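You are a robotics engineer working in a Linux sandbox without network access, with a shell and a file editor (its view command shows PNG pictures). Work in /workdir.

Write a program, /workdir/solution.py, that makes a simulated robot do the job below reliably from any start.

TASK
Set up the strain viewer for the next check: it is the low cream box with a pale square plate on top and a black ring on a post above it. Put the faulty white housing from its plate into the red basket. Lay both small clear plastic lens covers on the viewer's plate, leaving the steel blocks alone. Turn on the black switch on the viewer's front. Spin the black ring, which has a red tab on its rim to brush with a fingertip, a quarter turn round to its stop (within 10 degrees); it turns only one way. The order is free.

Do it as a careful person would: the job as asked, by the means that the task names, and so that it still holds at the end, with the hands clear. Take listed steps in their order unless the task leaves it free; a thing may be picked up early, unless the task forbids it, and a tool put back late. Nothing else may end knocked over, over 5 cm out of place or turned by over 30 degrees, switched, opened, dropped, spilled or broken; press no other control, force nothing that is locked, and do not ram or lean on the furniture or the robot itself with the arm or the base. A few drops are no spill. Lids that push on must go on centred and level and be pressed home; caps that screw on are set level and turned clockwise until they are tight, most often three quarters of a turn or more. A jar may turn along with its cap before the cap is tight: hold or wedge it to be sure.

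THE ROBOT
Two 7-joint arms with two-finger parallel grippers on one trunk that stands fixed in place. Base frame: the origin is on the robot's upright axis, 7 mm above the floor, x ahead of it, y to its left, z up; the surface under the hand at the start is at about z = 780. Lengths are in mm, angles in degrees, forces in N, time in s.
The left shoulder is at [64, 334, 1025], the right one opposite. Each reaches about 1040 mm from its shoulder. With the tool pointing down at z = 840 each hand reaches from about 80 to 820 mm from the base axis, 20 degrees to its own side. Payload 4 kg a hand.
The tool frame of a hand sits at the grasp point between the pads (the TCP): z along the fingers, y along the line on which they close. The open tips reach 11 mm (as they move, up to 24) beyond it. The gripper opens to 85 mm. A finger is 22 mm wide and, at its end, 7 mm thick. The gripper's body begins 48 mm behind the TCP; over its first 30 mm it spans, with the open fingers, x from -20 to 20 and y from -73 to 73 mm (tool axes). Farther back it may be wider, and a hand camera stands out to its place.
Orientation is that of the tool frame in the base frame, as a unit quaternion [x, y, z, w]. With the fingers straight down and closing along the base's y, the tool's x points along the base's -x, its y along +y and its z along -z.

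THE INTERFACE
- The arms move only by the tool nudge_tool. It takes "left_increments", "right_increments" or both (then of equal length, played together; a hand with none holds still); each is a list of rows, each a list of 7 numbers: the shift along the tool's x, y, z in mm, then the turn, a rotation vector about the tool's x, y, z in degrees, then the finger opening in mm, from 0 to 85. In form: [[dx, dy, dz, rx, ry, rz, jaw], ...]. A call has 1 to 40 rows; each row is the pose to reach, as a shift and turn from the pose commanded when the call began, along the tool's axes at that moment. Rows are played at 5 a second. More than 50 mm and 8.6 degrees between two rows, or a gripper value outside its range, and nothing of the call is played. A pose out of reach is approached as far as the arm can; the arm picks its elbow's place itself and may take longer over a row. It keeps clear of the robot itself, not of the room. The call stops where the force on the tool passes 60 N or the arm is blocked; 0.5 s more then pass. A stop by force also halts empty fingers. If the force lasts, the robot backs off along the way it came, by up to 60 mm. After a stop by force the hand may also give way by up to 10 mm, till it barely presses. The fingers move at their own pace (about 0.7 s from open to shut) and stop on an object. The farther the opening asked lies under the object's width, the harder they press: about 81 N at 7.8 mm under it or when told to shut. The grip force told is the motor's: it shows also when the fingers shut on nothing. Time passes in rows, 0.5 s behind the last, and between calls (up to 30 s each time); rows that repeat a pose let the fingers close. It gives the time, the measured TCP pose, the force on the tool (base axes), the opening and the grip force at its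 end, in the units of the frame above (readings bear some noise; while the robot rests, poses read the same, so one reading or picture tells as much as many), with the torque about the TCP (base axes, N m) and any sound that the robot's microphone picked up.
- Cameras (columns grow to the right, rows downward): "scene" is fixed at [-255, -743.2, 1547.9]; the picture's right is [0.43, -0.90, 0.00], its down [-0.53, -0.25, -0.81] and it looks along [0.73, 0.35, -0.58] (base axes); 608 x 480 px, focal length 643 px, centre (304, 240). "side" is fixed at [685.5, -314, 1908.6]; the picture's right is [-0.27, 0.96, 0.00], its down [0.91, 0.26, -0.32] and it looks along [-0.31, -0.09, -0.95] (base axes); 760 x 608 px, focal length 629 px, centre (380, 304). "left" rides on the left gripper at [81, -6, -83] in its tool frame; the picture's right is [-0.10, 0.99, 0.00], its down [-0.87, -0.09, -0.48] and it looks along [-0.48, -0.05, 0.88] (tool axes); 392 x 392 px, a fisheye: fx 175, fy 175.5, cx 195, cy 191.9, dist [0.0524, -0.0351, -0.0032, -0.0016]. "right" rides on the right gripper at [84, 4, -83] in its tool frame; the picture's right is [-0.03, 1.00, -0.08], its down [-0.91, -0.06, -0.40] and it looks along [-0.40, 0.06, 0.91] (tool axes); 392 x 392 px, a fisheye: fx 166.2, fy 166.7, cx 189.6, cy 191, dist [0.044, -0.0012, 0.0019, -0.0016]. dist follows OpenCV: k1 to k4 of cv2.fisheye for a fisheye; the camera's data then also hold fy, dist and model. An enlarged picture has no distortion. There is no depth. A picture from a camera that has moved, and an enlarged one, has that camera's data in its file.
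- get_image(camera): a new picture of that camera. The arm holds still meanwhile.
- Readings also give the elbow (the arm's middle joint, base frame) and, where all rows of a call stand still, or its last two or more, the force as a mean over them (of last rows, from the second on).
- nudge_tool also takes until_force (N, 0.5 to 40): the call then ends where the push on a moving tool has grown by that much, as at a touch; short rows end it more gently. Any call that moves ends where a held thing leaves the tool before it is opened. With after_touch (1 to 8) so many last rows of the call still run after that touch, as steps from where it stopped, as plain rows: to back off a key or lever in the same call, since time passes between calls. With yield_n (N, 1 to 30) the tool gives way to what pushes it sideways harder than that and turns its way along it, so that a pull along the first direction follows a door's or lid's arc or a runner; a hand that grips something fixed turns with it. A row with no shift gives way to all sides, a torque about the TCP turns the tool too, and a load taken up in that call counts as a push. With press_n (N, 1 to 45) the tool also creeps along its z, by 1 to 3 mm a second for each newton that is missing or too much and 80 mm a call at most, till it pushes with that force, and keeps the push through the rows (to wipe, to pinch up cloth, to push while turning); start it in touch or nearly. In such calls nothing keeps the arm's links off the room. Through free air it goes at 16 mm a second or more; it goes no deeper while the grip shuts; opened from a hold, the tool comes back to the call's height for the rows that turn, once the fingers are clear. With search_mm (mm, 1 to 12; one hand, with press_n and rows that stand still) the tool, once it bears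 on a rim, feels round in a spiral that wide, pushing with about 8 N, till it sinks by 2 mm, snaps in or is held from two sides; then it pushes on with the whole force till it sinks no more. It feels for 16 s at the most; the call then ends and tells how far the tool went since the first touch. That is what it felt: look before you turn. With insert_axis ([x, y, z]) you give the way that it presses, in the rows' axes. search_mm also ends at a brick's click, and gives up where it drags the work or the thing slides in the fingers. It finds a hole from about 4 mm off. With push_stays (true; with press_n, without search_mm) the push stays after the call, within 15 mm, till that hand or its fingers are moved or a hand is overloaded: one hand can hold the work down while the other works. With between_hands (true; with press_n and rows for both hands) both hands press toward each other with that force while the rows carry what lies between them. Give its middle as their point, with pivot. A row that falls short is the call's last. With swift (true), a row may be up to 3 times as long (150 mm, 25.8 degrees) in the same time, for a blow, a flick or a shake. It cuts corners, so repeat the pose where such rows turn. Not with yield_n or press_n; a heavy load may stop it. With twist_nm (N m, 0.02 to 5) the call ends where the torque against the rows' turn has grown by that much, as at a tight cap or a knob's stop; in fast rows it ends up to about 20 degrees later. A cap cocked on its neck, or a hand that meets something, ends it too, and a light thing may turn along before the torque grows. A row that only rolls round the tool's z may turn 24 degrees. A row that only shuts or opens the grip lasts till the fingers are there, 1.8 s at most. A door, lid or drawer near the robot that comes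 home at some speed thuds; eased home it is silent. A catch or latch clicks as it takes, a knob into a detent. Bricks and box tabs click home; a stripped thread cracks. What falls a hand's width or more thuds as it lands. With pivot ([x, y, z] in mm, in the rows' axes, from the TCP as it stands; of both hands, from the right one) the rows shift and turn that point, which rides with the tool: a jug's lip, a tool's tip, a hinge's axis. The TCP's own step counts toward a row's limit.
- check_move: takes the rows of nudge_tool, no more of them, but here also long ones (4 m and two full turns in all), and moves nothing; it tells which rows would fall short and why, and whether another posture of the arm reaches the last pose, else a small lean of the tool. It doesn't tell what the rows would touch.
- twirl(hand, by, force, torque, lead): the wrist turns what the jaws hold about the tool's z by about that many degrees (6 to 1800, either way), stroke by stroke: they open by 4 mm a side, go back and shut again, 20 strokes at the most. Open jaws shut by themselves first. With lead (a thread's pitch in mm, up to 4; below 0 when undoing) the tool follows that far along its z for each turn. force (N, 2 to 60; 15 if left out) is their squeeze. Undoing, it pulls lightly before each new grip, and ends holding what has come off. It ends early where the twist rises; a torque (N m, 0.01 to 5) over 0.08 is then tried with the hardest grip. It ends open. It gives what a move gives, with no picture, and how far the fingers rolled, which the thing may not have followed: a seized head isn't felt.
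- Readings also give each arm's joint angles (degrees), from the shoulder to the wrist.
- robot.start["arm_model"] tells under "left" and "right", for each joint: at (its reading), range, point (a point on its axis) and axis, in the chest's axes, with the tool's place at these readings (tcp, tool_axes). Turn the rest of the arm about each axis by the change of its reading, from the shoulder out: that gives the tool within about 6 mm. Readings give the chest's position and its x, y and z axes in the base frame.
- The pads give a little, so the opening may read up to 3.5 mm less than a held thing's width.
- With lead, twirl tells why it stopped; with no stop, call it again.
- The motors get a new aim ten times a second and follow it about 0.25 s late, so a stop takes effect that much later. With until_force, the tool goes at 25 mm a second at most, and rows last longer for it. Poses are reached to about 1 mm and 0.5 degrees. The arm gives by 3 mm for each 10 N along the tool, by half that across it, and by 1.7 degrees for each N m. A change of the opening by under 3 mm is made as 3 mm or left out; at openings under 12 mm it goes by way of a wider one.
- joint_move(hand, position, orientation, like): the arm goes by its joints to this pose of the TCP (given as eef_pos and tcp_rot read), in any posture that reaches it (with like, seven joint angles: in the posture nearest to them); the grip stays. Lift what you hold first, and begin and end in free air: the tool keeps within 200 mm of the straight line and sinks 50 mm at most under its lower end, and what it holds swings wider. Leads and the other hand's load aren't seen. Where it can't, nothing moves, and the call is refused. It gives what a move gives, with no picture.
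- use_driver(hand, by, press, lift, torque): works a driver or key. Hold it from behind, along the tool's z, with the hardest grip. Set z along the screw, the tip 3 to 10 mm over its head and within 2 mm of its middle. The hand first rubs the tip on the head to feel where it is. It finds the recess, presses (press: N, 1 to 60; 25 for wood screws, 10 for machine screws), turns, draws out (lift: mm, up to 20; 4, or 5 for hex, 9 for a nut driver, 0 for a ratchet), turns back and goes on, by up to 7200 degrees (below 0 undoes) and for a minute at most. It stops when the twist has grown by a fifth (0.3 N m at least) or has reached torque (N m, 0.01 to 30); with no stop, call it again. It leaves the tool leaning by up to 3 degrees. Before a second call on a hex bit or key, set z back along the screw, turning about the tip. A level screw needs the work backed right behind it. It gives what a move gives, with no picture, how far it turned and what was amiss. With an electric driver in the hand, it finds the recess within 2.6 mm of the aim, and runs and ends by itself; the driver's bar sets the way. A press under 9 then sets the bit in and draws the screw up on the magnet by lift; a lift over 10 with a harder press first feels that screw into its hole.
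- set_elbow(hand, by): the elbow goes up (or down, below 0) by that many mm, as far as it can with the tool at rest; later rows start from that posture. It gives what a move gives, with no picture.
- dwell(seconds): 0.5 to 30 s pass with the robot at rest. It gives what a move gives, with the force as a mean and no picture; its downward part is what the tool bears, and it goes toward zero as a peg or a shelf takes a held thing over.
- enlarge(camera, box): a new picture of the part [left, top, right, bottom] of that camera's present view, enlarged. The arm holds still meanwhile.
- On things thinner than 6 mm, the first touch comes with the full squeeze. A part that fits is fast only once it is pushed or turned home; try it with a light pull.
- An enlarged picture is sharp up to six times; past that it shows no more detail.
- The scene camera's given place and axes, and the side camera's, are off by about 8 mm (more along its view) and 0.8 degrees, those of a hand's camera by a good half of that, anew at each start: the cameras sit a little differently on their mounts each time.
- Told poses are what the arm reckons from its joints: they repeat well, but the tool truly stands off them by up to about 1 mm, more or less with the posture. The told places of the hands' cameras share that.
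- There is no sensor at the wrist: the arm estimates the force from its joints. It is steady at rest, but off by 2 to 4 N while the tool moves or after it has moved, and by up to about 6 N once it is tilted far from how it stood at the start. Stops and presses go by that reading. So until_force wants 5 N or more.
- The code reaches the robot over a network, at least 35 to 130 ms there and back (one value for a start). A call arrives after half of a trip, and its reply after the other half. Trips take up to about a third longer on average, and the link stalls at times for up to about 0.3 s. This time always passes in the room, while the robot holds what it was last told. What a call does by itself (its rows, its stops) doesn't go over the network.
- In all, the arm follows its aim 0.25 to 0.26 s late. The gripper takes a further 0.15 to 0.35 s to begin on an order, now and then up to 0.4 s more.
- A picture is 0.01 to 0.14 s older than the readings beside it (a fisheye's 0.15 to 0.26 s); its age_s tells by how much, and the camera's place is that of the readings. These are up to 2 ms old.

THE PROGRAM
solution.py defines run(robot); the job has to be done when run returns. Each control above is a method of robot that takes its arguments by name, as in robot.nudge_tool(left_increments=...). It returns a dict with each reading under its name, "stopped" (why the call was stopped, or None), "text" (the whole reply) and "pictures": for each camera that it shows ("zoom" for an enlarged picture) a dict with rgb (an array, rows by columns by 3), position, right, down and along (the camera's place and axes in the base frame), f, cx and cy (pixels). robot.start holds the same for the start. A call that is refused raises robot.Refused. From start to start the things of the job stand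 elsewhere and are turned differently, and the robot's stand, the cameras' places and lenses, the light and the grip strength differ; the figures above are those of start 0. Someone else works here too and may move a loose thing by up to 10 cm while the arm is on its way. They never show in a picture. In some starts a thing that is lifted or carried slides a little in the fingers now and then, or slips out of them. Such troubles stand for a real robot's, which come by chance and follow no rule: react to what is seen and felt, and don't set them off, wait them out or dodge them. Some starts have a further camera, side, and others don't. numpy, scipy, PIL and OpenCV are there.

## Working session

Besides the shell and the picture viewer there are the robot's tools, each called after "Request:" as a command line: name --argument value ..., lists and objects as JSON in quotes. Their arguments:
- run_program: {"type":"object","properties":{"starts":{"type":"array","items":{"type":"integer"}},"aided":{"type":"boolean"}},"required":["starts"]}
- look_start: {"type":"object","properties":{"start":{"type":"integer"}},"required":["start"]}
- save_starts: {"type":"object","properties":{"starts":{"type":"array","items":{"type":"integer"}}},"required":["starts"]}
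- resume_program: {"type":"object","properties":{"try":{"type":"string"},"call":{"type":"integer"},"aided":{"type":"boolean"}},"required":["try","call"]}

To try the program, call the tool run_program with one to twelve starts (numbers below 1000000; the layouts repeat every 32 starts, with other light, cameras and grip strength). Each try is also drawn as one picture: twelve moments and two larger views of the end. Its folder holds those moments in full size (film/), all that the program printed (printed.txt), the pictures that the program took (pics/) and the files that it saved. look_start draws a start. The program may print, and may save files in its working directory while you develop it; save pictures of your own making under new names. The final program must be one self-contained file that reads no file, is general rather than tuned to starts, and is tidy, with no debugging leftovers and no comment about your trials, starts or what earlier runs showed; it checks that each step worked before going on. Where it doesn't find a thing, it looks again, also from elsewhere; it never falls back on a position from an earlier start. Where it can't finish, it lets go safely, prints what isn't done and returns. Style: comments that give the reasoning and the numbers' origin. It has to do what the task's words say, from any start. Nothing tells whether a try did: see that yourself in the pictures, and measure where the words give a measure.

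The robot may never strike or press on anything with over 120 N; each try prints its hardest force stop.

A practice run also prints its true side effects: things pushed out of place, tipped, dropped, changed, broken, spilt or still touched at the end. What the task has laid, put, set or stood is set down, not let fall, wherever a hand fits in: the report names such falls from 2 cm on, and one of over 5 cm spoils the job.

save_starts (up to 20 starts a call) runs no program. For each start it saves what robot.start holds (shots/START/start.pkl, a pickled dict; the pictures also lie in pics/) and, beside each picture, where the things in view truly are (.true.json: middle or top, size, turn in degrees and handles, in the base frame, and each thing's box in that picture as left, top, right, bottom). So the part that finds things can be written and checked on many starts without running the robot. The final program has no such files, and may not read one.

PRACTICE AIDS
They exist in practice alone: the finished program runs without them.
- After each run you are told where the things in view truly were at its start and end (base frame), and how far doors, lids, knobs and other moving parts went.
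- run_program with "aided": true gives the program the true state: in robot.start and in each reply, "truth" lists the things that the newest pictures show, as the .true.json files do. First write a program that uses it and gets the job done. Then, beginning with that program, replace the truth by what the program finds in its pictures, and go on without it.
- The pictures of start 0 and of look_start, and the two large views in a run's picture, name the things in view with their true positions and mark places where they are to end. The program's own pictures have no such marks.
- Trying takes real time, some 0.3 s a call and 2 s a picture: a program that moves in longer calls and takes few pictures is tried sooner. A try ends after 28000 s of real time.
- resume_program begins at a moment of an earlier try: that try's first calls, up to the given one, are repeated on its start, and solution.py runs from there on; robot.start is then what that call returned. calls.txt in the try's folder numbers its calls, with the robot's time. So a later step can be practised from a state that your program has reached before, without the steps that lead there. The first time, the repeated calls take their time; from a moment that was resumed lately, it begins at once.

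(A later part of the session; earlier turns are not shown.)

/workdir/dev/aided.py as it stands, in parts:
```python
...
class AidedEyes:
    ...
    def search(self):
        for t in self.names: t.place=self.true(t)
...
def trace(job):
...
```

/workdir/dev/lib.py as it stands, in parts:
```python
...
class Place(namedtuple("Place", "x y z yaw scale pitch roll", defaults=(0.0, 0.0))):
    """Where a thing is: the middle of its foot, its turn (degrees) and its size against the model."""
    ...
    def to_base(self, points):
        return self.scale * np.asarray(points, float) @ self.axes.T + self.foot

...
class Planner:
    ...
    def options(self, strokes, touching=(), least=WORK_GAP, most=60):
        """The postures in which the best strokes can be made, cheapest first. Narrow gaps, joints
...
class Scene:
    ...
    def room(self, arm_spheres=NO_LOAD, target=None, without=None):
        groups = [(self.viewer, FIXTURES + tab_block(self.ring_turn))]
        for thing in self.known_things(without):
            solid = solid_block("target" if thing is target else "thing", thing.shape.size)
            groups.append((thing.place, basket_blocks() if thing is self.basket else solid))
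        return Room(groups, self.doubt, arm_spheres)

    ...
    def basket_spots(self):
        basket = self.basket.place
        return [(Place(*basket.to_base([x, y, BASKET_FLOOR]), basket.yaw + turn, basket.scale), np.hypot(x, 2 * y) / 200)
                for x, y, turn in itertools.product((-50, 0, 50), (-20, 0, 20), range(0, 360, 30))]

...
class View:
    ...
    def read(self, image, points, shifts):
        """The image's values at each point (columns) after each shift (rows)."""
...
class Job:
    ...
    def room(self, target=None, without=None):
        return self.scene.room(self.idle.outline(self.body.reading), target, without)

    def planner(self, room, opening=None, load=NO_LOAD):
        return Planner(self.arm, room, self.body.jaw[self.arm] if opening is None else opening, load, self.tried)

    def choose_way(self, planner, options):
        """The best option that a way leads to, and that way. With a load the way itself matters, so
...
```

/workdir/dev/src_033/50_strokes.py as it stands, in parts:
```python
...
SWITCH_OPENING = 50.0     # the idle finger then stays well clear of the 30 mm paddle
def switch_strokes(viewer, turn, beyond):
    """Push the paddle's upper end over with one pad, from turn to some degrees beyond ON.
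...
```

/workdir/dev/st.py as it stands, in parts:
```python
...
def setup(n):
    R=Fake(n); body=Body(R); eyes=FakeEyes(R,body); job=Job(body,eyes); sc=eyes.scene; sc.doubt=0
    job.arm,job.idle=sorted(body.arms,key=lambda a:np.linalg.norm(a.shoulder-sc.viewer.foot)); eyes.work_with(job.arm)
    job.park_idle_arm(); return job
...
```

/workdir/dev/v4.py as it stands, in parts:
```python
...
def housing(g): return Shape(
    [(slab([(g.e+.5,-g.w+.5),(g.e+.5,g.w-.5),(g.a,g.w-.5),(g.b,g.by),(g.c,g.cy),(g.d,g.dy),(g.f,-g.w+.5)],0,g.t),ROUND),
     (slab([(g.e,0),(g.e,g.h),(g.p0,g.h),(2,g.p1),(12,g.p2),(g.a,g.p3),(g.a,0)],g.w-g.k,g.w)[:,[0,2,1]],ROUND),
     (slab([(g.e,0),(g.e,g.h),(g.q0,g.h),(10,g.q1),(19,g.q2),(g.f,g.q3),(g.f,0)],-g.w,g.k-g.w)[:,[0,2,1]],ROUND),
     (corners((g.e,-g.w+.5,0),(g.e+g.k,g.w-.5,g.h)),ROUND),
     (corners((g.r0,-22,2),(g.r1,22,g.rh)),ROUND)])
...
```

```bash
cd /workdir/dev && cat fake.py; cat st.py; cat ck2.sh; cat ck.sh
```

```text
"""kinematic stand-in for the robot and the eyes, to test the planning offline"""
import sys,copy,time
from truths import truth,start
exec(open('lib.py').read())
class Fake:
    class Refused(Exception): pass
    def __init__(s,n):
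        s.start=start(n); s.T=truth(n); s.arms={h:Arm(h,s.start) for h in('left','right')}
        s.q={h:a.read_joints(s.start) for h,a in s.arms.items()}; s.w=dict(left=85,right=85); s.t=0; s.held=None
    def reply(s):
        r=dict(stopped=None,text='',time=round(s.t))
        for h,a in s.arms.items():
            P=a.forward(s.q[h])[0][0]; r.update({h+'_eef_pos':P[:3,3],h+'_tcp_rot':Rotation.from_matrix(P[:3,:3]).as_quat(),h+'_joint angles':np.degrees(s.q[h]),h+'_width':s.w[h],h+'_ft_force':[0,0,0]})
        return r
    def joint_move(s,hand,position,orientation,like):
        s.t+=.8+np.abs(np.degrees(s.q[hand])-like).max()/20; s.q[hand]=np.radians(like); return s.reply()
    def nudge_tool(s,until_force=None,**k):
        (key,rows),=k.items(); h=key.split('_')[0]; a=s.arms[h]; P=a.forward(s.q[h])[0][0]; s.t+=.5+.2*len(rows)
        for r in rows:
            G=P@pose(Rotation.from_rotvec(r[3:6],degrees=True).as_matrix(),r[:3]); q,ok=a.follow(s.q[h][None],G[None]); s.q[h]=q[0]
            if not ok[0] or a.slack(q)[0]<0: print('  FAKE: out of reach')
        s.w[h]=r[6]; return s.reply()
class FakeEyes:
    hand=fixed=None
    def __init__(s,R,body):
        s.body=body; s.scene=c=Scene(); T=R.T; k=T['reject basket']['size'][0]/236; st=T['strain viewer stage']
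        c.viewer=Place(*st['top'][:2],st['top'][2]-92*k,st['yaw']+90,k); s.sw=s.ri=0
        for t,n in {c.housing:'faulty housing',c.basket:'reject basket',c.covers[0]:'sample lens cover',c.covers[1]:'dull lens cover'}.items():
            d=T[n]; t.place=Place(*d['centre'][:2],d['foot_top_z'][0],d['yaw'],k); t.shape=t.kind.shapes[int(d['tilt']>90)]
    def work_with(s,arm): s.arm=arm
    def __getattr__(s,n): return lambda *a:True
    def switch_turn(s): return s.sw if faces_switch(s.scene.viewer,(s.body.tool(s.arm)@s.arm.camera)[:3,3]) else None
    def ring_turn(s): s.scene.ring_turn=s.ri; return s.ri
def fake_run(n,seed=None):
    R=Fake(n); body=Body(R); eyes=FakeEyes(R,body); job=Job(body,eyes); sc=eyes.scene; notes=[]
    if seed is not None:
        rg=np.random.default_rng(seed+100*n); sc.doubt=0
        for t in (sc.housing,*sc.covers):
            if seed>=10: t.shape=t.kind.shapes[-1]
            for _ in range(50):
                p=sc.resting(t,t.place.moved(rg.uniform(30,100)*heading(rg.uniform(0,360)))._replace(yaw=rg.uniform(-180,180)))
                if sc.is_free(t,p,8): t.place=p; break
        sc.doubt=60
    job.holding=lambda: R.held is not None
    sj=body.set_jaw
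    def set_jaw(arm,o):
        R.held=1 if job.way_out and o<body.jaw[arm] and o>0 else None
        return sj(arm,o)
    body.set_jaw=set_jaw
    where=[(*np.round(sc.viewer.to_model(t.place.foot)[:2]).astype(int).tolist(),round(t.place.yaw-sc.viewer.yaw)) for t in (sc.housing,*sc.covers)]
    wc=job.work_control
    def work(read,strokes,opening,touch):
        def st(a,b):
            setattr(eyes,'sw' if opening else 'ri',90); return strokes(a,b)
        return wc(read,st,opening,touch)
    job.work_control=work
    pt=job.plan_transfer
    def plan(t,spots):
        r=pt(t,spots); notes.append(t.kind.name[0]+(f'{r.cost:.0f}' if r else '-')); return r
    job.plan_transfer=plan
    t0=time.time(); job.run(); print('  LAYOUT',n,seed,where,*notes,'sim',round(R.t),'cpu',round(time.time()-t0),flush=True)
if __name__=='__main__':
    for a in sys.argv[1:]:
        fake_run(*map(int,a.split(':')))
"""offline stress test: can the planner get one thing from an odd place to its goal?  st.py mode first last [seed]"""
import sys,time,io,contextlib
src=open('fake.py').read().split("def fake_run")[0]; exec(src)
def setup(n):
    R=Fake(n); body=Body(R); eyes=FakeEyes(R,body); job=Job(body,eyes); sc=eyes.scene; sc.doubt=0
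    job.arm,job.idle=sorted(body.arms,key=lambda a:np.linalg.norm(a.shoulder-sc.viewer.foot)); eyes.work_with(job.arm)
    job.park_idle_arm(); return job
def case(job,mode,k,rg):
    sc=job.scene; t=(sc.housing,*sc.covers)[k]
    if k: sc.housing.place=sc.basket_spots()[48][0]
    if mode=='same':
        t.place=t.place.moved([*rg.normal(0,1,2),0])._replace(yaw=t.place.yaw+rg.normal(0,1)); return t
    for _ in range(300):
        if mode=='move': p=t.place.moved(rg.uniform(45,100)*heading(rg.uniform(0,360)))
        elif mode=='near':
            t.shape=t.kind.shapes[rg.choice([0,0,1,2] if k==0 else [0,1])]; a=(rg.uniform(60,170),rg.uniform(150,320),rg.uniform(-20,100))[k]
            p=t.place._replace(yaw=rg.uniform(-180,180)); p=p.moved(sc.viewer.to_base(rg.uniform(120,250)*heading(a))-p.foot)
        else:
            t.shape=t.kind.shapes[rg.choice([0,0,1,2] if k==0 else [0,1])] if mode=='fall' else t.kind.shapes[-1-rg.integers(2)]
            p=t.place._replace(yaw=rg.uniform(-180,180)); p=p.moved(sc.viewer.to_base([rg.uniform(-215,280),rg.uniform(-250,300),0])-p.foot)
        q=sc.resting(t,p)
        if mode=='move' and abs(q.z-p.z)>5: continue
        if sc.is_free(t,q,2) and not sc.in_basket(q): t.place=q; break
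    return t
def solve(job,t,spots):
    sc=job.scene; notes=''
    for _ in range(5):
        if job.plan_transfer(t,spots): return notes+'T'
        op=sc.open_spots(t)
        if tr:=job.plan_transfer(t,op):
            o=job.put_options(t,tr.grip,op)[0]; f=o.stroke.poses[-1]@np.linalg.inv(tr.grip.put)
            t.place=sc.resting(t,Place(*f[:3,3],np.degrees(np.arctan2(f[1,0],f[0,0])),t.place.scale)); t.shape=tr.grip.laid; notes+='r'; continue
        try: t.place=job.plan_push(t)[1]; notes+='p'
        except Trouble: return notes+'X'
    return notes+'X'
def build(mode,n,k,seed):
    job=setup(n); t=case(job,mode,k,np.random.default_rng([n,k,seed])); return job,t,(job.scene.plate_spots() if k else job.scene.basket_spots())
if __name__=='__main__':
    mode=sys.argv[1]; seed=int(sys.argv[4]) if len(sys.argv)>4 else 0
    for n in range(int(sys.argv[2]),int(sys.argv[3])):
        for k in range(3):
            job,t,spots=build(mode,n,k,seed); sc=job.scene
            w=(*np.round(sc.viewer.to_model(t.place.foot)).astype(int).tolist(),round(t.place.yaw-sc.viewer.yaw)%360,t.kind.shapes.index(t.shape)); d=np.linalg.norm((t.place.foot-job.arm.shoulder)[:2])
            t0=time.time(); r=solve(job,t,spots); print(mode,n,k,seed,r,w,'reach',round(d),'cpu',round(time.time()-t0),flush=True)
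#!/bin/bash
# only the remarkable lines
for d in /workdir/runs/$1*; do echo "== $(basename $d)"; grep -E "find_viewer False|find_near False|find_anywhere False|plan_push|plan_transfer None|[0-9][0-9] tiles|thud|out of reach" $d/trace.txt | grep -v -E "find_viewer True| 1[0-9] tiles" | cut -c1-130 | head -${2:-8}; done
#!/bin/bash
# anomalies in the traces of a run
for d in /workdir/runs/$1*; do echo "== $(basename $d)"; grep -E "refused|  !" $d/trace.txt | grep -v -E "nudge_tool None F|stopped in row (9|10|11) " | cut -c1-170 | head -${2:-8}; grep -E "find_viewer|plan_push|find_anywhere False|_turn" $d/trace.txt | cut -d' ' -f3- | sed 's/ true \[\]//; s/ cpu.*//; s/find_viewer True//' | tr '\n' ';' | cut -c1-420; echo; done
```

```bash
cd /workdir/dev && export OMP_NUM_THREADS=1 OPENBLAS_NUM_THREADS=1 && ./build.sh && cat src/50_strokes.py && cat > sw4.py <<'E'
import sys
src=open('st.py').read().split("if __name__")[0]; exec(src)
for n in map(int,sys.argv[1:]):
    job=setup(n); sc=job.scene
    sc.housing.place=sc.basket_spots()[48][0]
    out=[]
    for name,spots in dict(norm=[(29,-29,0),(-29,29,45)],norm2=[(-29,-29,0),(-29,29,0)],ph=[(30,-28,135),(-95.5,-9,135)]).items():
        for c,(x,y,a) in zip(sc.covers,spots): c.place=Place(*sc.viewer.to_base([x,y,92]),sc.viewer.yaw+a,sc.viewer.scale)
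        pl=job.planner(job.room(),SWITCH_OPENING)
        o=pl.options(list(switch_strokes(sc.viewer,0.3,25)),("switch",))
        try: job.choose_way(pl,o); w='ok'
        except Trouble: w='NOWAY'
        out.append(f"{name} {len(o)} {o[0].cost if o else 0:.1f} {w}")
    print(n,*out,sep=' | ',flush=True)
E
python3 sw4.py 3 15 27
```

```text
# ----------------------------------------------------------------------------------------------
# Strokes: the tool's ways to take, set down, turn and look.
# ----------------------------------------------------------------------------------------------

TIP_LIFT = 2.5    # the pads' lowest corner over the surface: the cameras find heights to about 1 mm

# take, put: the tool's pose in the thing's level frame as it lies now, and as it is to lie.
# laid: its shape then. load: spheres round it in the tool's frame.
Grip = namedtuple("Grip", "take put laid width opening load cost")


def leaning(lean, tilt):
    """The direction from the tips to the wrist: tilt degrees from the upright, toward the heading lean."""
    return np.sin(np.radians(tilt)) * heading(lean) + np.cos(np.radians(tilt)) * EZ


def grips(thing, play):
    """Grips across a thing, opened play mm wider than it. The fingers close level and tilt about the
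    line on which they close, because the ring hangs over the plate and an upright hand doesn't fit
    under it. Where reach or the post forbid a square grip, the fingers may stand skew to the sides;
    the thing then either turns square as they close or is held by the pads' edges."""
    kind, scale = thing.kind, thing.place.scale
    ways = [(thing.shape, side, skew, np.eye(4)) for side in kind.sides for skew in (0, -10, 10, -20, 20)]
    if kind is COVER and thing.shape.on_edge:
        # If it is taken by its ends, the hand can rock over by a quarter turn on the way and lay it flat.
        flat = kind.shapes[0]
        ways += [(flat, side, 0, pose(spin(EX, side), scale * flat.size[[0, 2, 1]] * [0, side / 180, 0.5]))
                 for side in (90, -90)]
    for (laid, side, skew, rocked), tilt, flip, raised in itertools.product(ways, kind.tilts, (1, -1), (0, 4)):
        if raised and tilt < 45:      # a higher grip only serves to keep a low hand off the surface
            continue
        size, hold = scale * laid.size, scale * kind.hold_at * EX
        width, length = size[[1, 0]] if side % 180 == 0 else size[[0, 1]]
        tool = tool_pose(flip * heading(side + skew + 90), -leaning(side + skew, tilt), np.zeros(3))
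        pad = apply(tool, [(x, 0, tip_reach(width) - back) for x in np.linspace(-PAD_HALF, PAD_HALF, 8)
                           for back in range(0, 38, 3)])
        lift = max(TIP_LIFT + raised, size[2] - 28) - pad[:, 2].min()     # the pad, 38 mm long, spans its top edge
        # The part of the pad that lies on the thing's side is centred on the place to hold.
        contact = pad[pad[:, 2] + lift < size[2]].mean(0)
        tool = shifted(tool, hold + [-contact[0], -contact[1], lift])
        spheres = filling(size + [2, 2, 0])
        frames = [np.linalg.inv(tool) @ pose(spin(EZ, turn), hold) for turn in {0, skew}]
        load = np.vstack([np.column_stack([apply(frame, spheres[:, :3] - hold), spheres[:, 3]]) for frame in frames])
        span = width * np.cos(np.radians(skew)) + length * abs(np.sin(np.radians(skew)))
        cost = (tilt / 60) ** 2 + (skew / 11) ** 2 + raised / 2.5 + 0.5 * (width > length)
        cost += 20 * laid.on_edge     # the last resort
        yield Grip(rocked @ tool, tool, laid, width, min(span + play, WIDE_OPEN), load, cost)


def landings(end, cost, shares=(1,)):
    """Strokes that end at this tool pose: in from the wrist's side along one of several slopes (the
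    flat, long ones pass under the ring), and the last few mm straight down. shares: of the slopes' lengths."""
    x, y, z = -end[:3, 2]
    lean, tilt = np.degrees([np.arctan2(y, x), np.arccos(z)])
    slopes = ((0, 70, 14), (min(tilt, 50), 60, 12), (68, 80, 6), (80, 140, 5))
    for (slope, length, drop), share in itertools.product(slopes, shares):
        poses = [shifted(end, drop * EZ + t * length * leaning(lean, slope)) for t in np.linspace(share, 0, 5)]
        yield Stroke([*poses, end], cost + share * length / 200 + 3 / drop)


# The shut fingers are 13 mm thick at the tip, and 27 mm from 6 mm behind it.
FINGERTIP = np.array([(sx * x, sy * y, tip_reach(0) - back) for sx in (-1, 1) for sy in (-1, 1)
                      for x, y, first in ((PAD_HALF, 6.5, 0), (7.5, 13.5, 6)) for back in range(first, 40, 2)])


def fingertip_at(point, ahead, z, roll, floor, top):
    """The tool pose in which the shut fingers, along z, just touch an upright face at point from
    behind. They reach down to floor; the face ends at top. At a roll of 0 or 180 degrees their
    broad edge is in front."""
    tool = tool_pose(spin(z, roll) @ unit(ahead - z * (ahead @ z)), z, np.zeros(3))
    outline = apply(tool, FINGERTIP)
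    lift = floor - outline[:, 2].min()
    outline = outline[outline[:, 2] + lift < top]
    reach, across = outline @ ahead, np.cross(EZ, ahead)
    middle = (outline[reach > reach.max() - 2] @ across).mean()
    return shifted(tool, (point - reach.max() * ahead - middle * across) * [1, 1, 0] + lift * EZ)


def finger_directions(step, rolls):
    """Directions and rolls for a pushing finger, with a cost that favours the upright and the square."""
    leans = [(0, 0)] + list(itertools.product(range(0, 360, step), (15, 28, 38, 46, 53)))
    return [(-leaning(lean, tilt), roll + flip, (tilt / 35) ** 2 + abs(roll) / 60 + 2 * (roll % 90 > 0))
            for lean, tilt in leans for roll in rolls for flip in (0, 180)]


def push_strokes(thing, side, skew, distance):
    """Slide a thing toward side (degrees, in its own frame) with the shut fingers. They may go skew to
    the face that they bear on, but always along a line through its middle, so that it doesn't spin away."""
    kind, place = thing.kind, thing.place
    size, ahead, way = place.scale * thing.shape.size, heading(place.yaw + side), heading(place.yaw + side + skew)
    middle, (half, half_across) = place.to_base(kind.hold_at * EX), size[[0, 1] if side % 180 == 0 else [1, 0]] / 2
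    if half * abs(np.tan(np.radians(skew))) > half_across:
        return
    # A face is given by how far ahead of the foot's middle it lies, and how low the fingers may go there.
    outside, inside = (-half, TIP_LIFT + 1), (half - WALL, RIB_TOP + 1)
    faces = [outside]
    if thing.shape is HOUSING.shapes[0]:     # it can be drawn by a wall's inner face; its nose has no wall
        faces = {0: [outside], 180: [inside]}.get(side, [outside, inside])
    for (offset, floor), (z, roll, cost) in itertools.product(faces, finger_directions(6, range(-60, 91, 30))):
        point = middle + way * (offset - (middle - place.foot) @ ahead) / (way @ ahead)
        touch = fingertip_at(point, ahead, z, roll, place.z + floor, place.z + size[2] - 1)
        along = [shifted(touch, t * way) for t in (-5, distance / 3, 2 * distance / 3, distance, distance - 5)]
        up = 50 * unit(EZ - 2 * z)
        # The fingers come in lengthwise, or else back over the thing and down behind it.
        for come in ((up, up / 2), (30 * EZ + 45 * way, 20 * EZ)):
            yield Stroke([*(shifted(along[0], by) for by in come), *along, shifted(along[-1], up)], cost)


def ring_strokes(viewer, turn, beyond):
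    """Brush the tab round with the shut fingers' tip, from turn to some degrees beyond the stop.
    The fingers keep their direction and only roll, so that their broad edge always faces the tab."""
    floor, top = (viewer.to_base([0, 0, z])[2] for z in (RING_TOP + 11, TAB_TOP))
    for z, roll, cost in finger_directions(20, [0]):
        arc = []
        for angle in [*np.linspace(turn - 10, 90 + beyond, 10), 80]:
            ahead = viewer.axes @ heading(angle - 90)
            behind = viewer.to_base(tab_position(angle)) - viewer.scale * TAB_RADIUS * ahead
            arc.append(fingertip_at(behind, ahead, z, roll, floor, top))
        yield Stroke([shifted(arc[0], 45 * EZ), *arc, shifted(arc[-1], 45 * EZ)], cost)


SWITCH_OPENING = 50.0     # the idle finger then stays well clear of the 30 mm paddle


def switch_strokes(viewer, turn, beyond):
    """Push the paddle's upper end over with one pad, from turn to some degrees beyond ON.
    A gripped paddle would swing the wrist through 440 mm, which the arm often can't follow; this way
    the hand keeps its attitude. slant is the fingers' angle from the switch's axis, cant the pad's
    angle from the upright; the paddle goes from 45 degrees left of the upright to 45 right."""
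    axis, scale = viewer.axes[:, 0], viewer.scale

    def blade(angle):
        along = viewer.axes @ spin(EX, angle) @ EZ
        return along, np.cross(axis, along)

    for slant, cant, flip in itertools.product(range(40, 91, 10), (-30, -20, -10, 0, 10), (1, -1)):
        up, ahead = blade(cant)
        sin, cos = np.sin(np.radians(slant)), np.cos(np.radians(slant))
        z, edge = cos * axis - sin * up, sin * axis + cos * up
        # The pad's inner corner stays 2 mm off the collar. The point that bears lies further along
        # the tip's edge, where that leaves the paddle, 18 mm out from the collar.
        run = min(2 * PAD_HALF, (18 * scale - 2) / sin)
        to_tcp = (run - PAD_HALF) * edge - tip_reach(SWITCH_OPENING) * z + SWITCH_OPENING / 2 * ahead
        hub = viewer.to_base(SWITCH_HUB) - (2 + run * sin) * axis
        arc = []
        for angle in np.linspace(turn, 90 + beyond, 9) - 45:
            along, normal = blade(angle)
            # While the paddle leans toward the pad, its end bears on the pad's face; the tip reaches
            # well past it, or it would ride up on the end. Later the tip bears on the paddle's face,
            # and reaches less far, for a longer lever.
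            end = hub + scale * (14 * along - PADDLE_THICKNESS / 2 * normal)
            past = scale * np.interp(angle, (-25, 15), (8.5, 5.0))
            arc.append(tool_pose(flip * ahead, z, end - past * (up if angle < cant else along) + to_tcp))
        come, leave = shifted(arc[0], -6 * ahead), shifted(arc[-1], -8 * blade(45)[1])
        yield Stroke([shifted(come, -50 * z), come, *arc, leave, shifted(leave, -50 * z)],
                     ((cant + 20) / 20) ** 2 + ((slant - 70) / 30) ** 2)


def faces_switch(viewer, eye):
    """Whether the eye is within 50 degrees of the switch's axis."""
    return unit(viewer.to_model(eye) - SWITCH_HUB)[0] < -0.64


def eye_points(target, distances, elevations):
    return [target + distance * leaning(azimuth, 90 - elevation)
            for distance, elevation, azimuth in itertools.product(distances, elevations, range(0, 360, 30))]


def look_poses(arm, eye, target):
    """Tool poses from which the hand's camera sees the target. It is kept 18 degrees above the middle
    of the picture, which leaves some 27 degrees round it free of the fingers."""
    ray, sight = arm.camera[:3, :3] @ spin(EX, 18) @ EZ, unit(target - eye)
    from_ray = np.linalg.inv(tool_pose(unit(np.cross(ray, EX)), ray, arm.camera[:3, 3]))
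    return [tool_pose(spin(sight, roll) @ unit(np.cross(sight, EZ)), sight, eye) @ from_ray for roll in range(0, 360, 45)]


3 | norm 215 3.8 ok | norm2 215 3.8 ok | ph 0 0.0 NOWAY
15 | norm 263 3.3 ok | norm2 263 3.3 ok | ph 0 0.0 NOWAY
27 | norm 1093 2.1 ok | norm2 1093 2.1 ok | ph 332 3.1 ok
```

```bash
cd /workdir && grep -l "left the tool" runs/*/trace.txt | grep -v 034_ | while read f; do echo "== $f"; grep -B3 -A6 "left the tool" $f | grep -v measure_viewer | cut -c1-150 | head -24; done | head -150
```

```text
== runs/015_start64/trace.txt
208 #54 confirm True lens at [ 108.7 -182.9   -0. ] yaw 103 sh 0 [0.54] cpu 0
212 #54 stroke 0.7  cpu 0
215 #54 set_jaw 46.8 49.9  cpu 0
220 #54   ! joint_move stopped (right hand): the held thing left the tool; the commanded pose is now the measured F [-0.3, 0.1, -0.9] w 46.3 dq 4 []
223 #54 set_jaw 66.3 66.3  cpu 0
225 #54 set_jaw 85.0 85.3  cpu 0
228 #57 find_near False lens at [-28.  -85.3  92.2] yaw 130 sh 0 [-0.01] cpu 0
228 #61 find_near True lens at [ -31.6 -290.5    0. ] yaw 32 sh 1 [0.73] cpu 0
228 #61 find_anywhere True lens at [ -31.6 -290.5    0. ] yaw 32 sh 1 [0.12, -0.02, 0.68, 0.73] cpu 2
== runs/015_start67/trace.txt
67 #35 confirm True hous at [ 40.7 -51.8  92. ] yaw 86 sh 0 [0.18, 0.64] cpu 0
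72 #35 stroke 0.5  cpu 0
74 #35 set_jaw 45.3 49.6  cpu 0
87 #35   ! joint_move stopped (right hand): the held thing left the tool; the commanded pose is now the measured F [2.2, -3.0, -0.7] w 43.2 dq 2 []
89 #35 set_jaw 64.8 65.3  cpu 0
91 #35 set_jaw 85.0 85.3  cpu 0
94 #38 find_near False hous at [-205.2  -32.9   -1.8] yaw 127 sh 0 [0.06] cpu 1
94 #40 find_near True hous at [-155.2  -78.    -0. ] yaw 324 sh 0 [0.65] cpu 1
94 #40 find_anywhere True hous at [-155.2  -78.    -0. ] yaw 324 sh 0 [0.55, 0.65] cpu 2
== runs/015_start69/trace.txt
240 #53 stroke 0.5  cpu 0
243 #53 set_jaw 46.2 49.3  cpu 0
248 #53 refused joint_move the robot refused a move (it found no way there; nothing moved)
252 #53   ! joint_move stopped (right hand): the held thing left the tool; the commanded pose is now the measured F [1.2, -1.0, 1.9] w 45.9 dq 1 []
254 #53 set_jaw 65.7 66.1  cpu 0
256 #53 set_jaw 85.0 84.8  cpu 0
261 #55 find_near False lens at [422.5 211.4  -0. ] yaw 66 sh 0 [0.17] cpu 0
261 #57 find_near True lens at [429.9 287.9   0.2] yaw 86 sh 0 [0.79] cpu 0
261 #57 find_anywhere True lens at [429.9 287.9   0.2] yaw 86 sh 0 [0.76, 0.79] cpu 1
== runs/017_start51/trace.txt
1051 #853 confirm True lens at [ -38.2 -179.4   -0. ] yaw 44 sh 1 ERR [ 0.  -0.2  0.1] -0.4 tilt 180 [0.7] cpu 0
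1055 #853 stroke 0.6  cpu 0
1058 #853 set_jaw 28.8 31.6  cpu 0
1059 #853   ! nudge_tool stopped in row 6 (right hand): the held thing left the tool; the commanded pose is now the F [-3.1, 2.8, 0.0] w 29.2 dq 0 []
1063 #853 set_jaw 48.3 48.0  cpu 0
1066 #853 set_jaw 85.0 85.2  cpu 0
1069 #856 find_near True lens at [ -38.1 -180.2   -0.1] yaw 44 sh 1 ERR [ 0.3 -0.9  0.1] 0.0 tilt 180 [0.7] cpu 0
1069 #856 plan_transfer 8.1 tilt 57 w 33  cpu 6
1078 #856 set_jaw 56.4 57.1  cpu 0
1090 #857 confirm True lens at [ -37.9 -180.2   -0.2] yaw 44 sh 1 ERR [ 0.4 -0.8 -0. ] 0.1 tilt 180 [0.74] cpu 0
1095 #857 stroke 0.4  cpu 0
1098 #857 set_jaw 28.8 31.6  cpu 0
1100 #857   ! nudge_tool stopped in row 7 (right hand): the held thing left the tool; the commanded pose is now the F [-5.8, 3.0, -0.9] w 28.3 dq 0 []
1103 #857 set_jaw 56.4 56.4  cpu 0
1106 #857 set_jaw 85.0 85.2  cpu 0
1109 #859 find_near True lens at [ -26.5 -181.6   -0. ] yaw 161 sh 1 ERR [11.2 -1.   0.1] -63.0 tilt 180 [0.75] cpu 0
1109 #859 plan_transfer 10.4 tilt 44 w 33  cpu 6
1118 #859 set_jaw 63.3 63.1  cpu 0
--
1185 #868 confirm True lens at [-156.1  -47.1   -0.1] yaw 155 sh 0 ERR [-0.6 -0.1 -0. ] -0.5 tilt 0 [0.72] cpu 0
1190 #868 stroke 0.7  cpu 0
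1192 #868 set_jaw 28.8 31.6  cpu 0
1198 #868   ! joint_move stopped (right hand): the held thing left the tool; the commanded pose is now the measured F [-5.3, 3.4, 1.7] w 29.2 dq 1 []
1200 #868 set_jaw 48.3 48.0  cpu 0
== runs/017_start53/trace.txt
215 #48 confirm True lens at [104.9 230.7  -0.5] yaw 105 sh 2 ERR [-0.7 -0.  -0.9] 0.1 tilt 90 [0.58] cpu 0
219 #48 stroke 0.3  cpu 0
222 #48 set_jaw 52.6 55.7  cpu 0
229 #48   ! joint_move stopped (right hand): the held thing left the tool; the commanded pose is now the measured F [-0.8, 1.2, 1.0] w 51.3 dq 2 []
231 #48 set_jaw 65.1 65.1  cpu 0
233 #48 set_jaw 85.0 85.1  cpu 0
236 #51 find_near True lens at [178.2 198.8  -0. ] yaw 166 sh 2 ERR [-0.4 -0.  -0.4] 0.0 tilt 90 [0.04, 0.61] cpu 1
236 #51 plan_transfer None  cpu 0
236 #51 plan_transfer None  cpu 0
== runs/020_start63/trace.txt
353 #132 stroke 1.0  cpu 0
356 #132 set_jaw 29.8 33.1  cpu 0
375 #132 refused joint_move the robot refused a move (it found no way there; nothing moved)
376 #132   ! joint_move stopped (right hand): the held thing left the tool; the commanded pose is now the measured F [3.4, 2.2, -0.1] w 30.1 dq 15 []
379 #132 set_jaw 57.7 58.0  cpu 0
381 #132 set_jaw 85.0 85.1  cpu 0
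388 #135 find_near True lens at [266.8 -40.   -0. ] yaw 162 sh 0 ERR [-0.5  2.   0.4] 0.4 tilt 0 [0.07, 0.62] cpu 1
388 #135 plan_transfer 7.9 tilt 44 w 52  cpu 7
399 #135 set_jaw 71.7 72.0  cpu 0
--
483 #143 set_jaw 29.9 32.8  cpu 0
503 #143 refused joint_move the robot refused a move (it found no way there; nothing moved)
507 #143 refused joint_move the robot refused a move (it found no way there; nothing moved)
510 #143   ! joint_move stopped (right hand): the held thing left the tool; the commanded pose is now the measured F [1.6, 0.4, -0.1] w 29.2 dq 5 []
512 #143 set_jaw 49.4 49.1  cpu 0
514 #143 set_jaw 85.0 85.1  cpu 0
520 #146 find_near True lens at [202.6 -50.    0.1] yaw 123 sh 1 ERR [166.5 -76.5 -87.6] -28.1 tilt 0 [0.12, 0.77] cpu 1
520 #146 plan_transfer None  cpu 1
520 #146 plan_transfer None  cpu 1
== runs/030_start207/trace.txt
166 #46 confirm True lens at [220.4 121.6  -0.8] yaw 208 sh 0 [0.57] cpu 0
170 #46 stroke 0.1  cpu 0
173 #46 set_jaw 53.2 56.0  cpu 0
192 #46   ! joint_move stopped (right hand): the held thing left the tool; the commanded pose is now the measured F [1.3, 1.9, 1.0] w 53.8 dq 8 []
194 #46 set_jaw 72.7 73.0  cpu 0
196 #46 set_jaw 85.0 85.1  cpu 0
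200 #50 find_near True lens at [201.9 -36.9  -0.1] yaw 192 sh 2 [0.31, 0.62] cpu 1
200 #50 plan_transfer None  cpu 0
200 #50 plan_transfer None  cpu 0
== runs/032_start308/trace.txt
87 #34 confirm True hous at [-63.2  24.3  91.3] yaw 114 sh 0 [0.54] cpu 0
92 #34 stroke 0.7  cpu 0
95 #34 set_jaw 44.9 49.7  cpu 0
106 #34   ! joint_move stopped (right hand): the held thing left the tool; the commanded pose is now the measured F [-0.5, 2.3, 0.7] w 45.3 dq 0 []
108 #34 set_jaw 64.4 63.9  cpu 0
110 #34 set_jaw 85.0 85.1  cpu 0
113 #37 find_near True hous at [ 23.8 263.    3.6] yaw 169 sh 0 [0.66] cpu 1
113 #37 plan_transfer 18.5 tilt 44 w 49  cpu 1
118 #37 set_jaw 78.0 78.0  cpu 0
== runs/033_start313/trace.txt
137 #42 confirm True hous at [27.1 -9.6 92. ] yaw 24 sh 0 [0.67] cpu 0
142 #42 stroke 0.9  cpu 0
144 #42 set_jaw 41.5 46.0  cpu 0
169 #42   ! joint_move stopped (right hand): the held thing left the tool; the commanded pose is now the measured F [0.8, 1.2, 0.7] w 41.6 dq 23 []
169 #42   like [ 23  50  27  83 -10  89  23] got [ 11  42  30 100 -32  80   0] from [  4  29  36 126 -57  59 -22]
171 #42 set_jaw 61.0 61.6  cpu 0
174 #42 set_jaw 85.0 85.2  cpu 0
177 #44 find_near True hous at [-129.8  295.5    3.8] yaw 121 sh 0 [0.81] cpu 1
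177 #44 plan_transfer 8.9 tilt 5 w 46  cpu 3
--
189 #45 confirm True hous at [-130.   295.5    3.5] yaw 121 sh 0 [0.86] cpu 0
193 #45 stroke 0.2  cpu 0
195 #45 set_jaw 41.5 46.0  cpu 0
205 #45   ! joint_move stopped (right hand): the held thing left the tool; the commanded pose is now the measured F [1.2, -0.3, -0.3] w 42.0 dq 2 []
207 #45 set_jaw 61.0 61.2  cpu 0
209 #45 set_jaw 85.0 85.2  cpu 0
214 #47 find_near True hous at [-119.1  275.8    3.8] yaw 166 sh 0 [0.92] cpu 1
214 #47 plan_transfer 7.1 tilt 5 w 46  cpu 3
221 #47 set_jaw 61.0 61.2  cpu 0
--
232 #48 stroke 0.3  cpu 0
234 #48 set_jaw 41.5 46.0  cpu 0
244 #49 confirm True bask at [-121.8  273.7   -0.6] yaw 108 sh 0 [0.75] cpu 0
246 #49   ! nudge_tool stopped in row 5 (right hand): the held thing left the tool; the commanded pose is now the F [0.8, 0.1, 0.3] w 41.6 dq 0 []
== runs/033_start321/trace.txt
227 #55 stroke 0.4  cpu 0
229 #55 set_jaw 53.0 57.6  cpu 0
245 #55 refused joint_move the robot refused a move (it found no way there; nothing moved)
248 #55   ! joint_move stopped (right hand): the held thing left the tool; the commanded pose is now the measured F [-2.4, 0.0, 0.3] w 52.0 dq 7 []
250 #55 set_jaw 78.3 78.7  cpu 0
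252 #55 set_jaw 85.0 84.8  cpu 0
255 #58 find_near True lens at [  6.1 157.8   0.1] yaw 58 sh 0 [0.81] cpu 1
255 #58 plan_transfer 6.9 tilt 30 w 38  cpu 7
266 #58 set_jaw 53.4 54.1  cpu 0
```

```bash
cd /workdir && grep -l "TEST DROP" runs/*/printed.txt | cut -d/ -f2 | tr '\n' ' '; echo; cat > dev/dd.py <<'E'
import re,glob,numpy as np
for d in sorted(glob.glob('/workdir/runs/*')):
    try: P=open(d+'/printed.txt').read(); L=open(d+'/trace.txt').read().split('\n')
    except Exception: continue
    D=re.findall(r'TEST DROP (\w+).* at \[(.*)\]',P)
    if not D: continue
    # drop = three set_jaw in a row (j+14, j, opening)
    idx=[i for i in range(len(L)-2) if 'set_jaw' in L[i] and 'set_jaw' in L[i+1] and abs(float(L[i].split()[3])-float(L[i+1].split()[3])-14)<.15]
    if len(idx)!=len(D):
        L=[l for l in L if '  !' not in l]
        idx=[i for i in range(len(L)-2) if 'set_jaw' in L[i] and 'set_jaw' in L[i+1] and abs(float(L[i].split()[3])-float(L[i+1].split()[3])-14)<.15]
    for (k,p),i in zip(D,idx):
        land=None
        for j in range(i,len(L)):
            if 'plan_transfer' in L[j] or 'confirm' in L[j]: break
        prev=[l for l in L[i:j] if 'find_near' in l]
        m=prev and 'True' in prev[-1] and re.search(r'at \[(.*?)\] yaw \d+ sh (\d)',prev[-1])
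        n=sum('measure_viewer' in l for l in L[i:j])
        print(d[-12:],k[:4],np.array(p.split(),float),'->',m and (np.round(np.array(m[1].split(),float)),m[2]),'looks',n)
E
python3 dev/dd.py | sed 's/array//; s/  */ /g'
```

```text
017_start46 017_start48 017_start49 017_start50 017_start51 017_start52 017_start53 017_start54 020_start48 020_start50 020_start58 020_start59 020_start60 020_start61 020_start62 020_start63 034_start323 034_start324 034_start325 034_start326 034_start327 034_start328 034_start329 034_start330 034_start331 034_start332 034_start333 034_start334 
/017_start46 hous [-126. 186. 131.] -> (([-124., 194., 4.]), '0') looks 1
/017_start46 lens [ -38. -168. 142.] -> (([-158., -280., 0.]), '0') looks 2
/017_start46 lens [227. 52. 101.] -> (([226., 45., 0.]), '0') looks 1
/017_start48 hous [-72. 212. 149.] -> (([-72., 245., 4.]), '0') looks 1
/017_start48 lens [ 99. -213. 259.] -> False looks 15
/017_start48 lens [-96. -10. 157.] -> (([-80., -7., 92.]), '1') looks 1
/017_start49 hous [ 16. 157. 169.] -> (([ 35., 168., 0.]), '0') looks 2
/017_start49 lens [ -41. -107. 164.] -> (([431., -48., -0.]), '1') looks 15
/017_start49 lens [222. 107. 137.] -> (([223., 96., 0.]), '0') looks 1
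/017_start50 hous [-210. 76. 206.] -> (([-218., 91., -0.]), '0') looks 1
/017_start50 lens [-67. -79. 165.] -> (([ -40., -184., 0.]), '1') looks 2
/017_start50 lens [ 24. 46. 404.] -> (([-73., 357., 4.]), '0') looks 2
/017_start51 hous [-148. 102. 151.] -> False looks 15
/017_start51 lens [ -11. -187. 394.] -> (([ -38., -180., -0.]), '1') looks 1
/017_start52 hous [-27. 213. 119.] -> (([-20., 252., 4.]), '1') looks 1
/017_start52 lens [ -90. -116. 149.] -> (([ 35., -251., 0.]), '0') looks 2
/017_start52 lens [ 26. 134. 144.] -> (([ 8., 150., -0.]), '1') looks 1
/017_start53 hous [-33. 237. 118.] -> (([-48., 216., 4.]), '0') looks 1
/017_start53 lens [147. 94. 143.] -> (([134., 107., 14.]), '2') looks 1
/017_start53 lens [ -96. -256. 315.] -> False looks 15
/017_start54 hous [-45. 264. 111.] -> (([-13., 340., 4.]), '0') looks 2
/017_start54 lens [ -81. -208. 101.] -> (([ -83., -214., 0.]), '0') looks 1
/017_start54 lens [ 51. 141. 366.] -> (([130., 275., -0.]), '2') looks 2
/020_start48 hous [-59. 276. 84.] -> (([-54., 260., 4.]), '0') looks 1
/020_start48 lens [ 68. 57. 162.] -> (([65., 41., 92.]), '0') looks 1
/020_start48 lens [ 8. -220. 52.] -> (([ 15., -223., 0.]), '0') looks 1
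/020_start50 hous [ -9. 371. 73.] -> (([ -9., 397., 4.]), '0') looks 1
/020_start50 lens [ 16. -213. 62.] -> (([ 19., -222., -0.]), '0') looks 1
/020_start50 lens [114. 153. 124.] -> (([110., 171., 0.]), '0') looks 1
/020_start58 hous [-18. 199. 130.] -> (([ 34., 199., -0.]), '0') looks 1
/020_start58 lens [-41. -16. 146.] -> (([-26., -9., 92.]), '0') looks 1
/020_start58 lens [269. 53. 71.] -> (([294., 58., -0.]), '0') looks 1
/020_start59 hous [ 39. -69. 132.] -> (([ 41., -65., 92.]), '0') looks 1
/020_start59 lens [-26. -49. 137.] -> (([-28., -43., 92.]), '0') looks 1
/020_start59 lens [212. -15. 90.] -> (([210., -9., -0.]), '0') looks 1
/020_start60 hous [-117. 158. 131.] -> (([-155., 221., 4.]), '1') looks 1
/020_start60 lens [ -77. -249. 51.] -> (([ -77., -247., 0.]), '0') looks 1
/020_start60 lens [157. 90. 109.] -> (([284., 88., -0.]), '0') looks 2
/020_start61 hous [-45. 20. 141.] -> (([-28., 16., 92.]), '1') looks 1
/020_start61 lens [-36. -38. 141.] -> (([-31., -34., 92.]), '0') looks 1
/020_start61 lens [ 69. 140. 127.] -> (([ 71., 154., 0.]), '0') looks 1
/020_start62 hous [-88. 61. 148.] -> (([-152., 21., -0.]), '4') looks 1
/020_start62 lens [ -33. -143. 137.] -> (([ 3., -189., -0.]), '1') looks 1
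/020_start62 lens [ 84. 174. 137.] -> (([ 82., 159., 0.]), '0') looks 1
/020_start63 hous [-195. 387. 88.] -> (([-186., 388., 4.]), '0') looks 1
/020_start63 lens [-33. -63. 140.] -> (([-28., -53., 92.]), '0') looks 1
034_start323 hous [ 40. 251. 137.] -> (([123., 181., -0.]), '0') looks 2
034_start323 lens [-101. -14. 140.] -> False looks 15
034_start323 lens [151. 83. 134.] -> (([198., 70., 0.]), '1') looks 1
034_start324 hous [-37. 173. 130.] -> (([-22., 185., -0.]), '0') looks 1
034_start324 lens [131. -93. 128.] -> (([ 312., -274., 0.]), '1') looks 2
034_start324 lens [182. 184. 65.] -> (([183., 177., 0.]), '0') looks 1
034_start325 hous [-76. 308. 113.] -> (([-68., 315., 4.]), '0') looks 1
034_start325 lens [ -64. -112. 145.] -> False looks 15
034_start325 lens [185. 153. 87.] -> (([204., 140., 0.]), '3') looks 1
034_start326 hous [ -8. 130. 144.] -> (([ -7., 153., -0.]), '0') looks 1
034_start326 lens [-151. -29. 102.] -> (([-149., -36., 0.]), '0') looks 1
034_start326 lens [ 65. 110. 135.] -> (([ 32., 249., 0.]), '3') looks 2
034_start327 hous [ 32. 202. 133.] -> (([ 28., 218., 0.]), '0') looks 1
034_start327 lens [141. 125. 97.] -> (([163., 143., 0.]), '1') looks 1
034_start327 lens [ 9. -166. 88.] -> (([ 18., -166., -0.]), '0') looks 1
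034_start328 hous [-115. 210. 139.] -> (([-192., 306., 4.]), '1') looks 2
034_start328 lens [-138. -32. 132.] -> False looks 15
034_start328 lens [ 49. 49. 145.] -> (([38., 40., 92.]), '0') looks 1
034_start329 hous [-82. 66. 159.] -> (([ 33., 140., -0.]), '1') looks 6
034_start329 lens [208. 168. 48.] -> (([213., 167., 0.]), '0') looks 1
034_start329 lens [-41. -18. 138.] -> (([-39., -16., 92.]), '0') looks 1
034_start330 hous [-86. 239. 108.] -> (([-92., 261., 4.]), '0') looks 1
034_start330 lens [138. 78. 128.] -> (([146., 74., 14.]), '0') looks 1
034_start330 lens [-94. -60. 133.] -> False looks 15
034_start331 hous [ -3. 149. 144.] -> (([-22., 150., -0.]), '0') looks 3
034_start331 lens [-118. -59. 147.] -> (([355., 424., -0.]), '3') looks 3
034_start331 lens [265. 91. 62.] -> (([269., 85., 0.]), '0') looks 1
034_start332 hous [-110. 136. 137.] -> (([-143., 156., 0.]), '1') looks 1
034_start332 lens [-63. -79. 140.] -> (([-60., -90., 92.]), '0') looks 1
034_start332 lens [201. 143. 62.] -> (([226., 143., 0.]), '0') looks 1
034_start333 hous [ 30. 167. 133.] -> (([ 24., 160., -0.]), '0') looks 1
034_start333 lens [-35. -56. 159.] -> (([-22., -50., 92.]), '0') looks 1
034_start333 lens [224. 132. 62.] -> (([230., 123., 0.]), '0') looks 1
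034_start334 hous [-16. 154. 139.] -> (([ 44., 180., 0.]), '1') looks 1
034_start334 lens [ -17. -133. 138.] -> False looks 15
034_start334 lens [ 90. 52. 145.] -> (([260., -25., 0.]), '1') looks 2
```

```bash
cd /workdir/dev && cat expo.py | head -50; cat src/55_body.py; cat sub.py
```

```text
from vt import *
rows=[]
S={}
for d in glob.glob('/workdir/shots/*'):
    n=int(d.split('/')[-1]); S[n]=pickle.load(open(d+'/start.pkl','rb'))['pictures']
for d in glob.glob('/workdir/runs/0*/log.pkl'):
    n=int(d.split('start')[1].split('/')[0])
    if n not in S:
        try: S[n]=pickle.load(open(d,'rb'))['start']['pictures']
        except Exception as e: pass
for n,P in sorted(S.items()):
    tv=true_viewer(truth(n%32)); hand='left' if tv.y>0 else 'right'
    r=[n]
    for c in ('scene',hand):
        g=P[c]['rgb'].astype(np.float32); m=g.mean(2)
        noise=np.median(np.abs(m-cv2.medianBlur(m,3))[m>40]+0)
        r+=[np.percentile(m,93),(g.min(2)>248).mean(),np.abs(m-blur(m,1))[m>40].mean()]
    rows.append(r)
A=np.array(rows); print(len(A))
for name,k,s in (('scene bright',2,-1),('scene dark',1,1),('hand bright',5,-1),('hand dark',4,1),('scene grain',3,-1),('hand grain',6,-1),('scene soft',3,1),('hand soft',6,1)):
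    o=np.argsort(s*A[:,k])[:8]; print(name,[(int(A[i,0]),round(A[i,k],3)) for i in o])
# ----------------------------------------------------------------------------------------------
# Driving the arms.
# ----------------------------------------------------------------------------------------------

GUARD = 8.0       # N that end a stroke as a touch: twice the error of the force reading


class Refusal(Trouble):
    pass


class Body:
    """Turns poses and postures into the robot's controls, and keeps the latest readings."""

    def __init__(self, robot):
        self.robot, self.reading = robot, robot.start
        self.arms = [Arm(hand, robot.start) for hand in ("left", "right")]
        self.jaw = {arm: min(self.width(arm), WIDE_OPEN) for arm in self.arms}
        self.aim = {arm: self.tool(arm) for arm in self.arms}     # rows count from the pose last commanded
        self.settled = True

    def tool(self, arm):
        return arm.read_pose(self.reading)

    def joints(self, arm):
        return arm.read_joints(self.reading)

    def width(self, arm):
        return self.reading[arm.hand + "_width"]

    def force(self, arm):
        return np.array(self.reading[arm.hand + "_ft_force"])

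    def spheres(self):
        """Both arms as they stand, to tell what they hide from a camera."""
        return np.vstack([arm.outline(self.reading, np.vstack([finger_spheres(width), body_spheres(width, arm.camera)]))
                          for arm in self.arms for width in [min(self.width(arm), WIDE_OPEN)]])

    def send(self, control, **arguments):
        """Returns why the call was stopped, or None."""
        try:
            reply = getattr(self.robot, control)(**arguments)
        except self.robot.Refused as refusal:
            raise Refusal(f"the robot refused a move ({refusal})") from None
        self.reading, self.settled = {**self.reading, **reply}, control == "dwell"
        return reply["stopped"]

    def enlarge(self, camera, box):
        """A picture may be 0.26 s older than the pose that comes with it, so the arm has to rest first."""
        if not self.settled:
            self.send("dwell", seconds=0.5)
        return self.robot.enlarge(camera=camera, box=box)["pictures"]["zoom"]

    def note_aim(self, arm, goal):
        cut_short = self.reading["stopped"] or "out of reach" in self.reading["text"]
        self.aim[arm] = self.tool(arm) if cut_short else goal

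    def glide(self, arm, poses, step=20.0, guard=None):
        """Through the poses in straight lines, step mm and 6 degrees a row at the most.
        Returns why it was stopped, or None."""
        path = [self.aim[arm]]
        for goal in poses:
            here = path[-1]
            shift, turn = goal[:3, 3] - here[:3, 3], Rotation.from_matrix(here[:3, :3].T @ goal[:3, :3]).as_rotvec()
            count = int(max(np.linalg.norm(shift) / step, np.degrees(np.linalg.norm(turn)) / 6)) + 1
            path += [pose(here[:3, :3] @ Rotation.from_rotvec(t * turn).as_matrix(), here[:3, 3] + t * shift)
                     for t in np.arange(1, count + 1) / count]
        for first in range(1, len(path), 40):
            part = path[first:first + 40]
            steps = np.linalg.inv(self.aim[arm]) @ np.array(part)
            rows = np.column_stack([steps[:, :3, 3], Rotation.from_matrix(steps[:, :3, :3]).as_rotvec(degrees=True),
                                    np.full(len(steps), self.jaw[arm])])
            arguments = {arm.hand + "_increments": rows.tolist(), **({"until_force": guard} if guard else {})}
            stopped = self.send("nudge_tool", **arguments)
            self.note_aim(arm, part[-1])
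            if stopped:
                return stopped
        return None

    def set_jaw(self, arm, opening):
        """The gripper may take 0.75 s to begin and 0.7 s to move, so the pose is held for six rows."""
        self.jaw[arm] = float(np.clip(opening, 0, WIDE_OPEN))
        self.send("nudge_tool", **{arm.hand + "_increments": [[0, 0, 0, 0, 0, 0, self.jaw[arm]]] * 6})
        self.note_aim(arm, self.aim[arm])

    def go_to(self, arm, posture):
        """Returns why it was stopped, or None."""
        goal = arm.forward(posture)[0][0]
        stopped = self.send("joint_move", hand=arm.hand, position=goal[:3, 3].tolist(),
                            orientation=Rotation.from_matrix(goal[:3, :3]).as_quat().tolist(),
                            like=np.degrees(posture).tolist())
        self.note_aim(arm, goal)
        return stopped


def P(f): return f if '.' in f else f'/workdir/dev/src/{f}.py'
def sub(f,a,b):
    f=P(f); s=open(f).read(); assert s.count(a)==1,(f,s.count(a),a); open(f,'w').write(s.replace(a,b))
def between(f,a,b,new):
    f=P(f); s=open(f).read(); i=s.index(a); j=s.index(b,i) if b else len(s); open(f,'w').write(s[:i]+new+s[j:])
```

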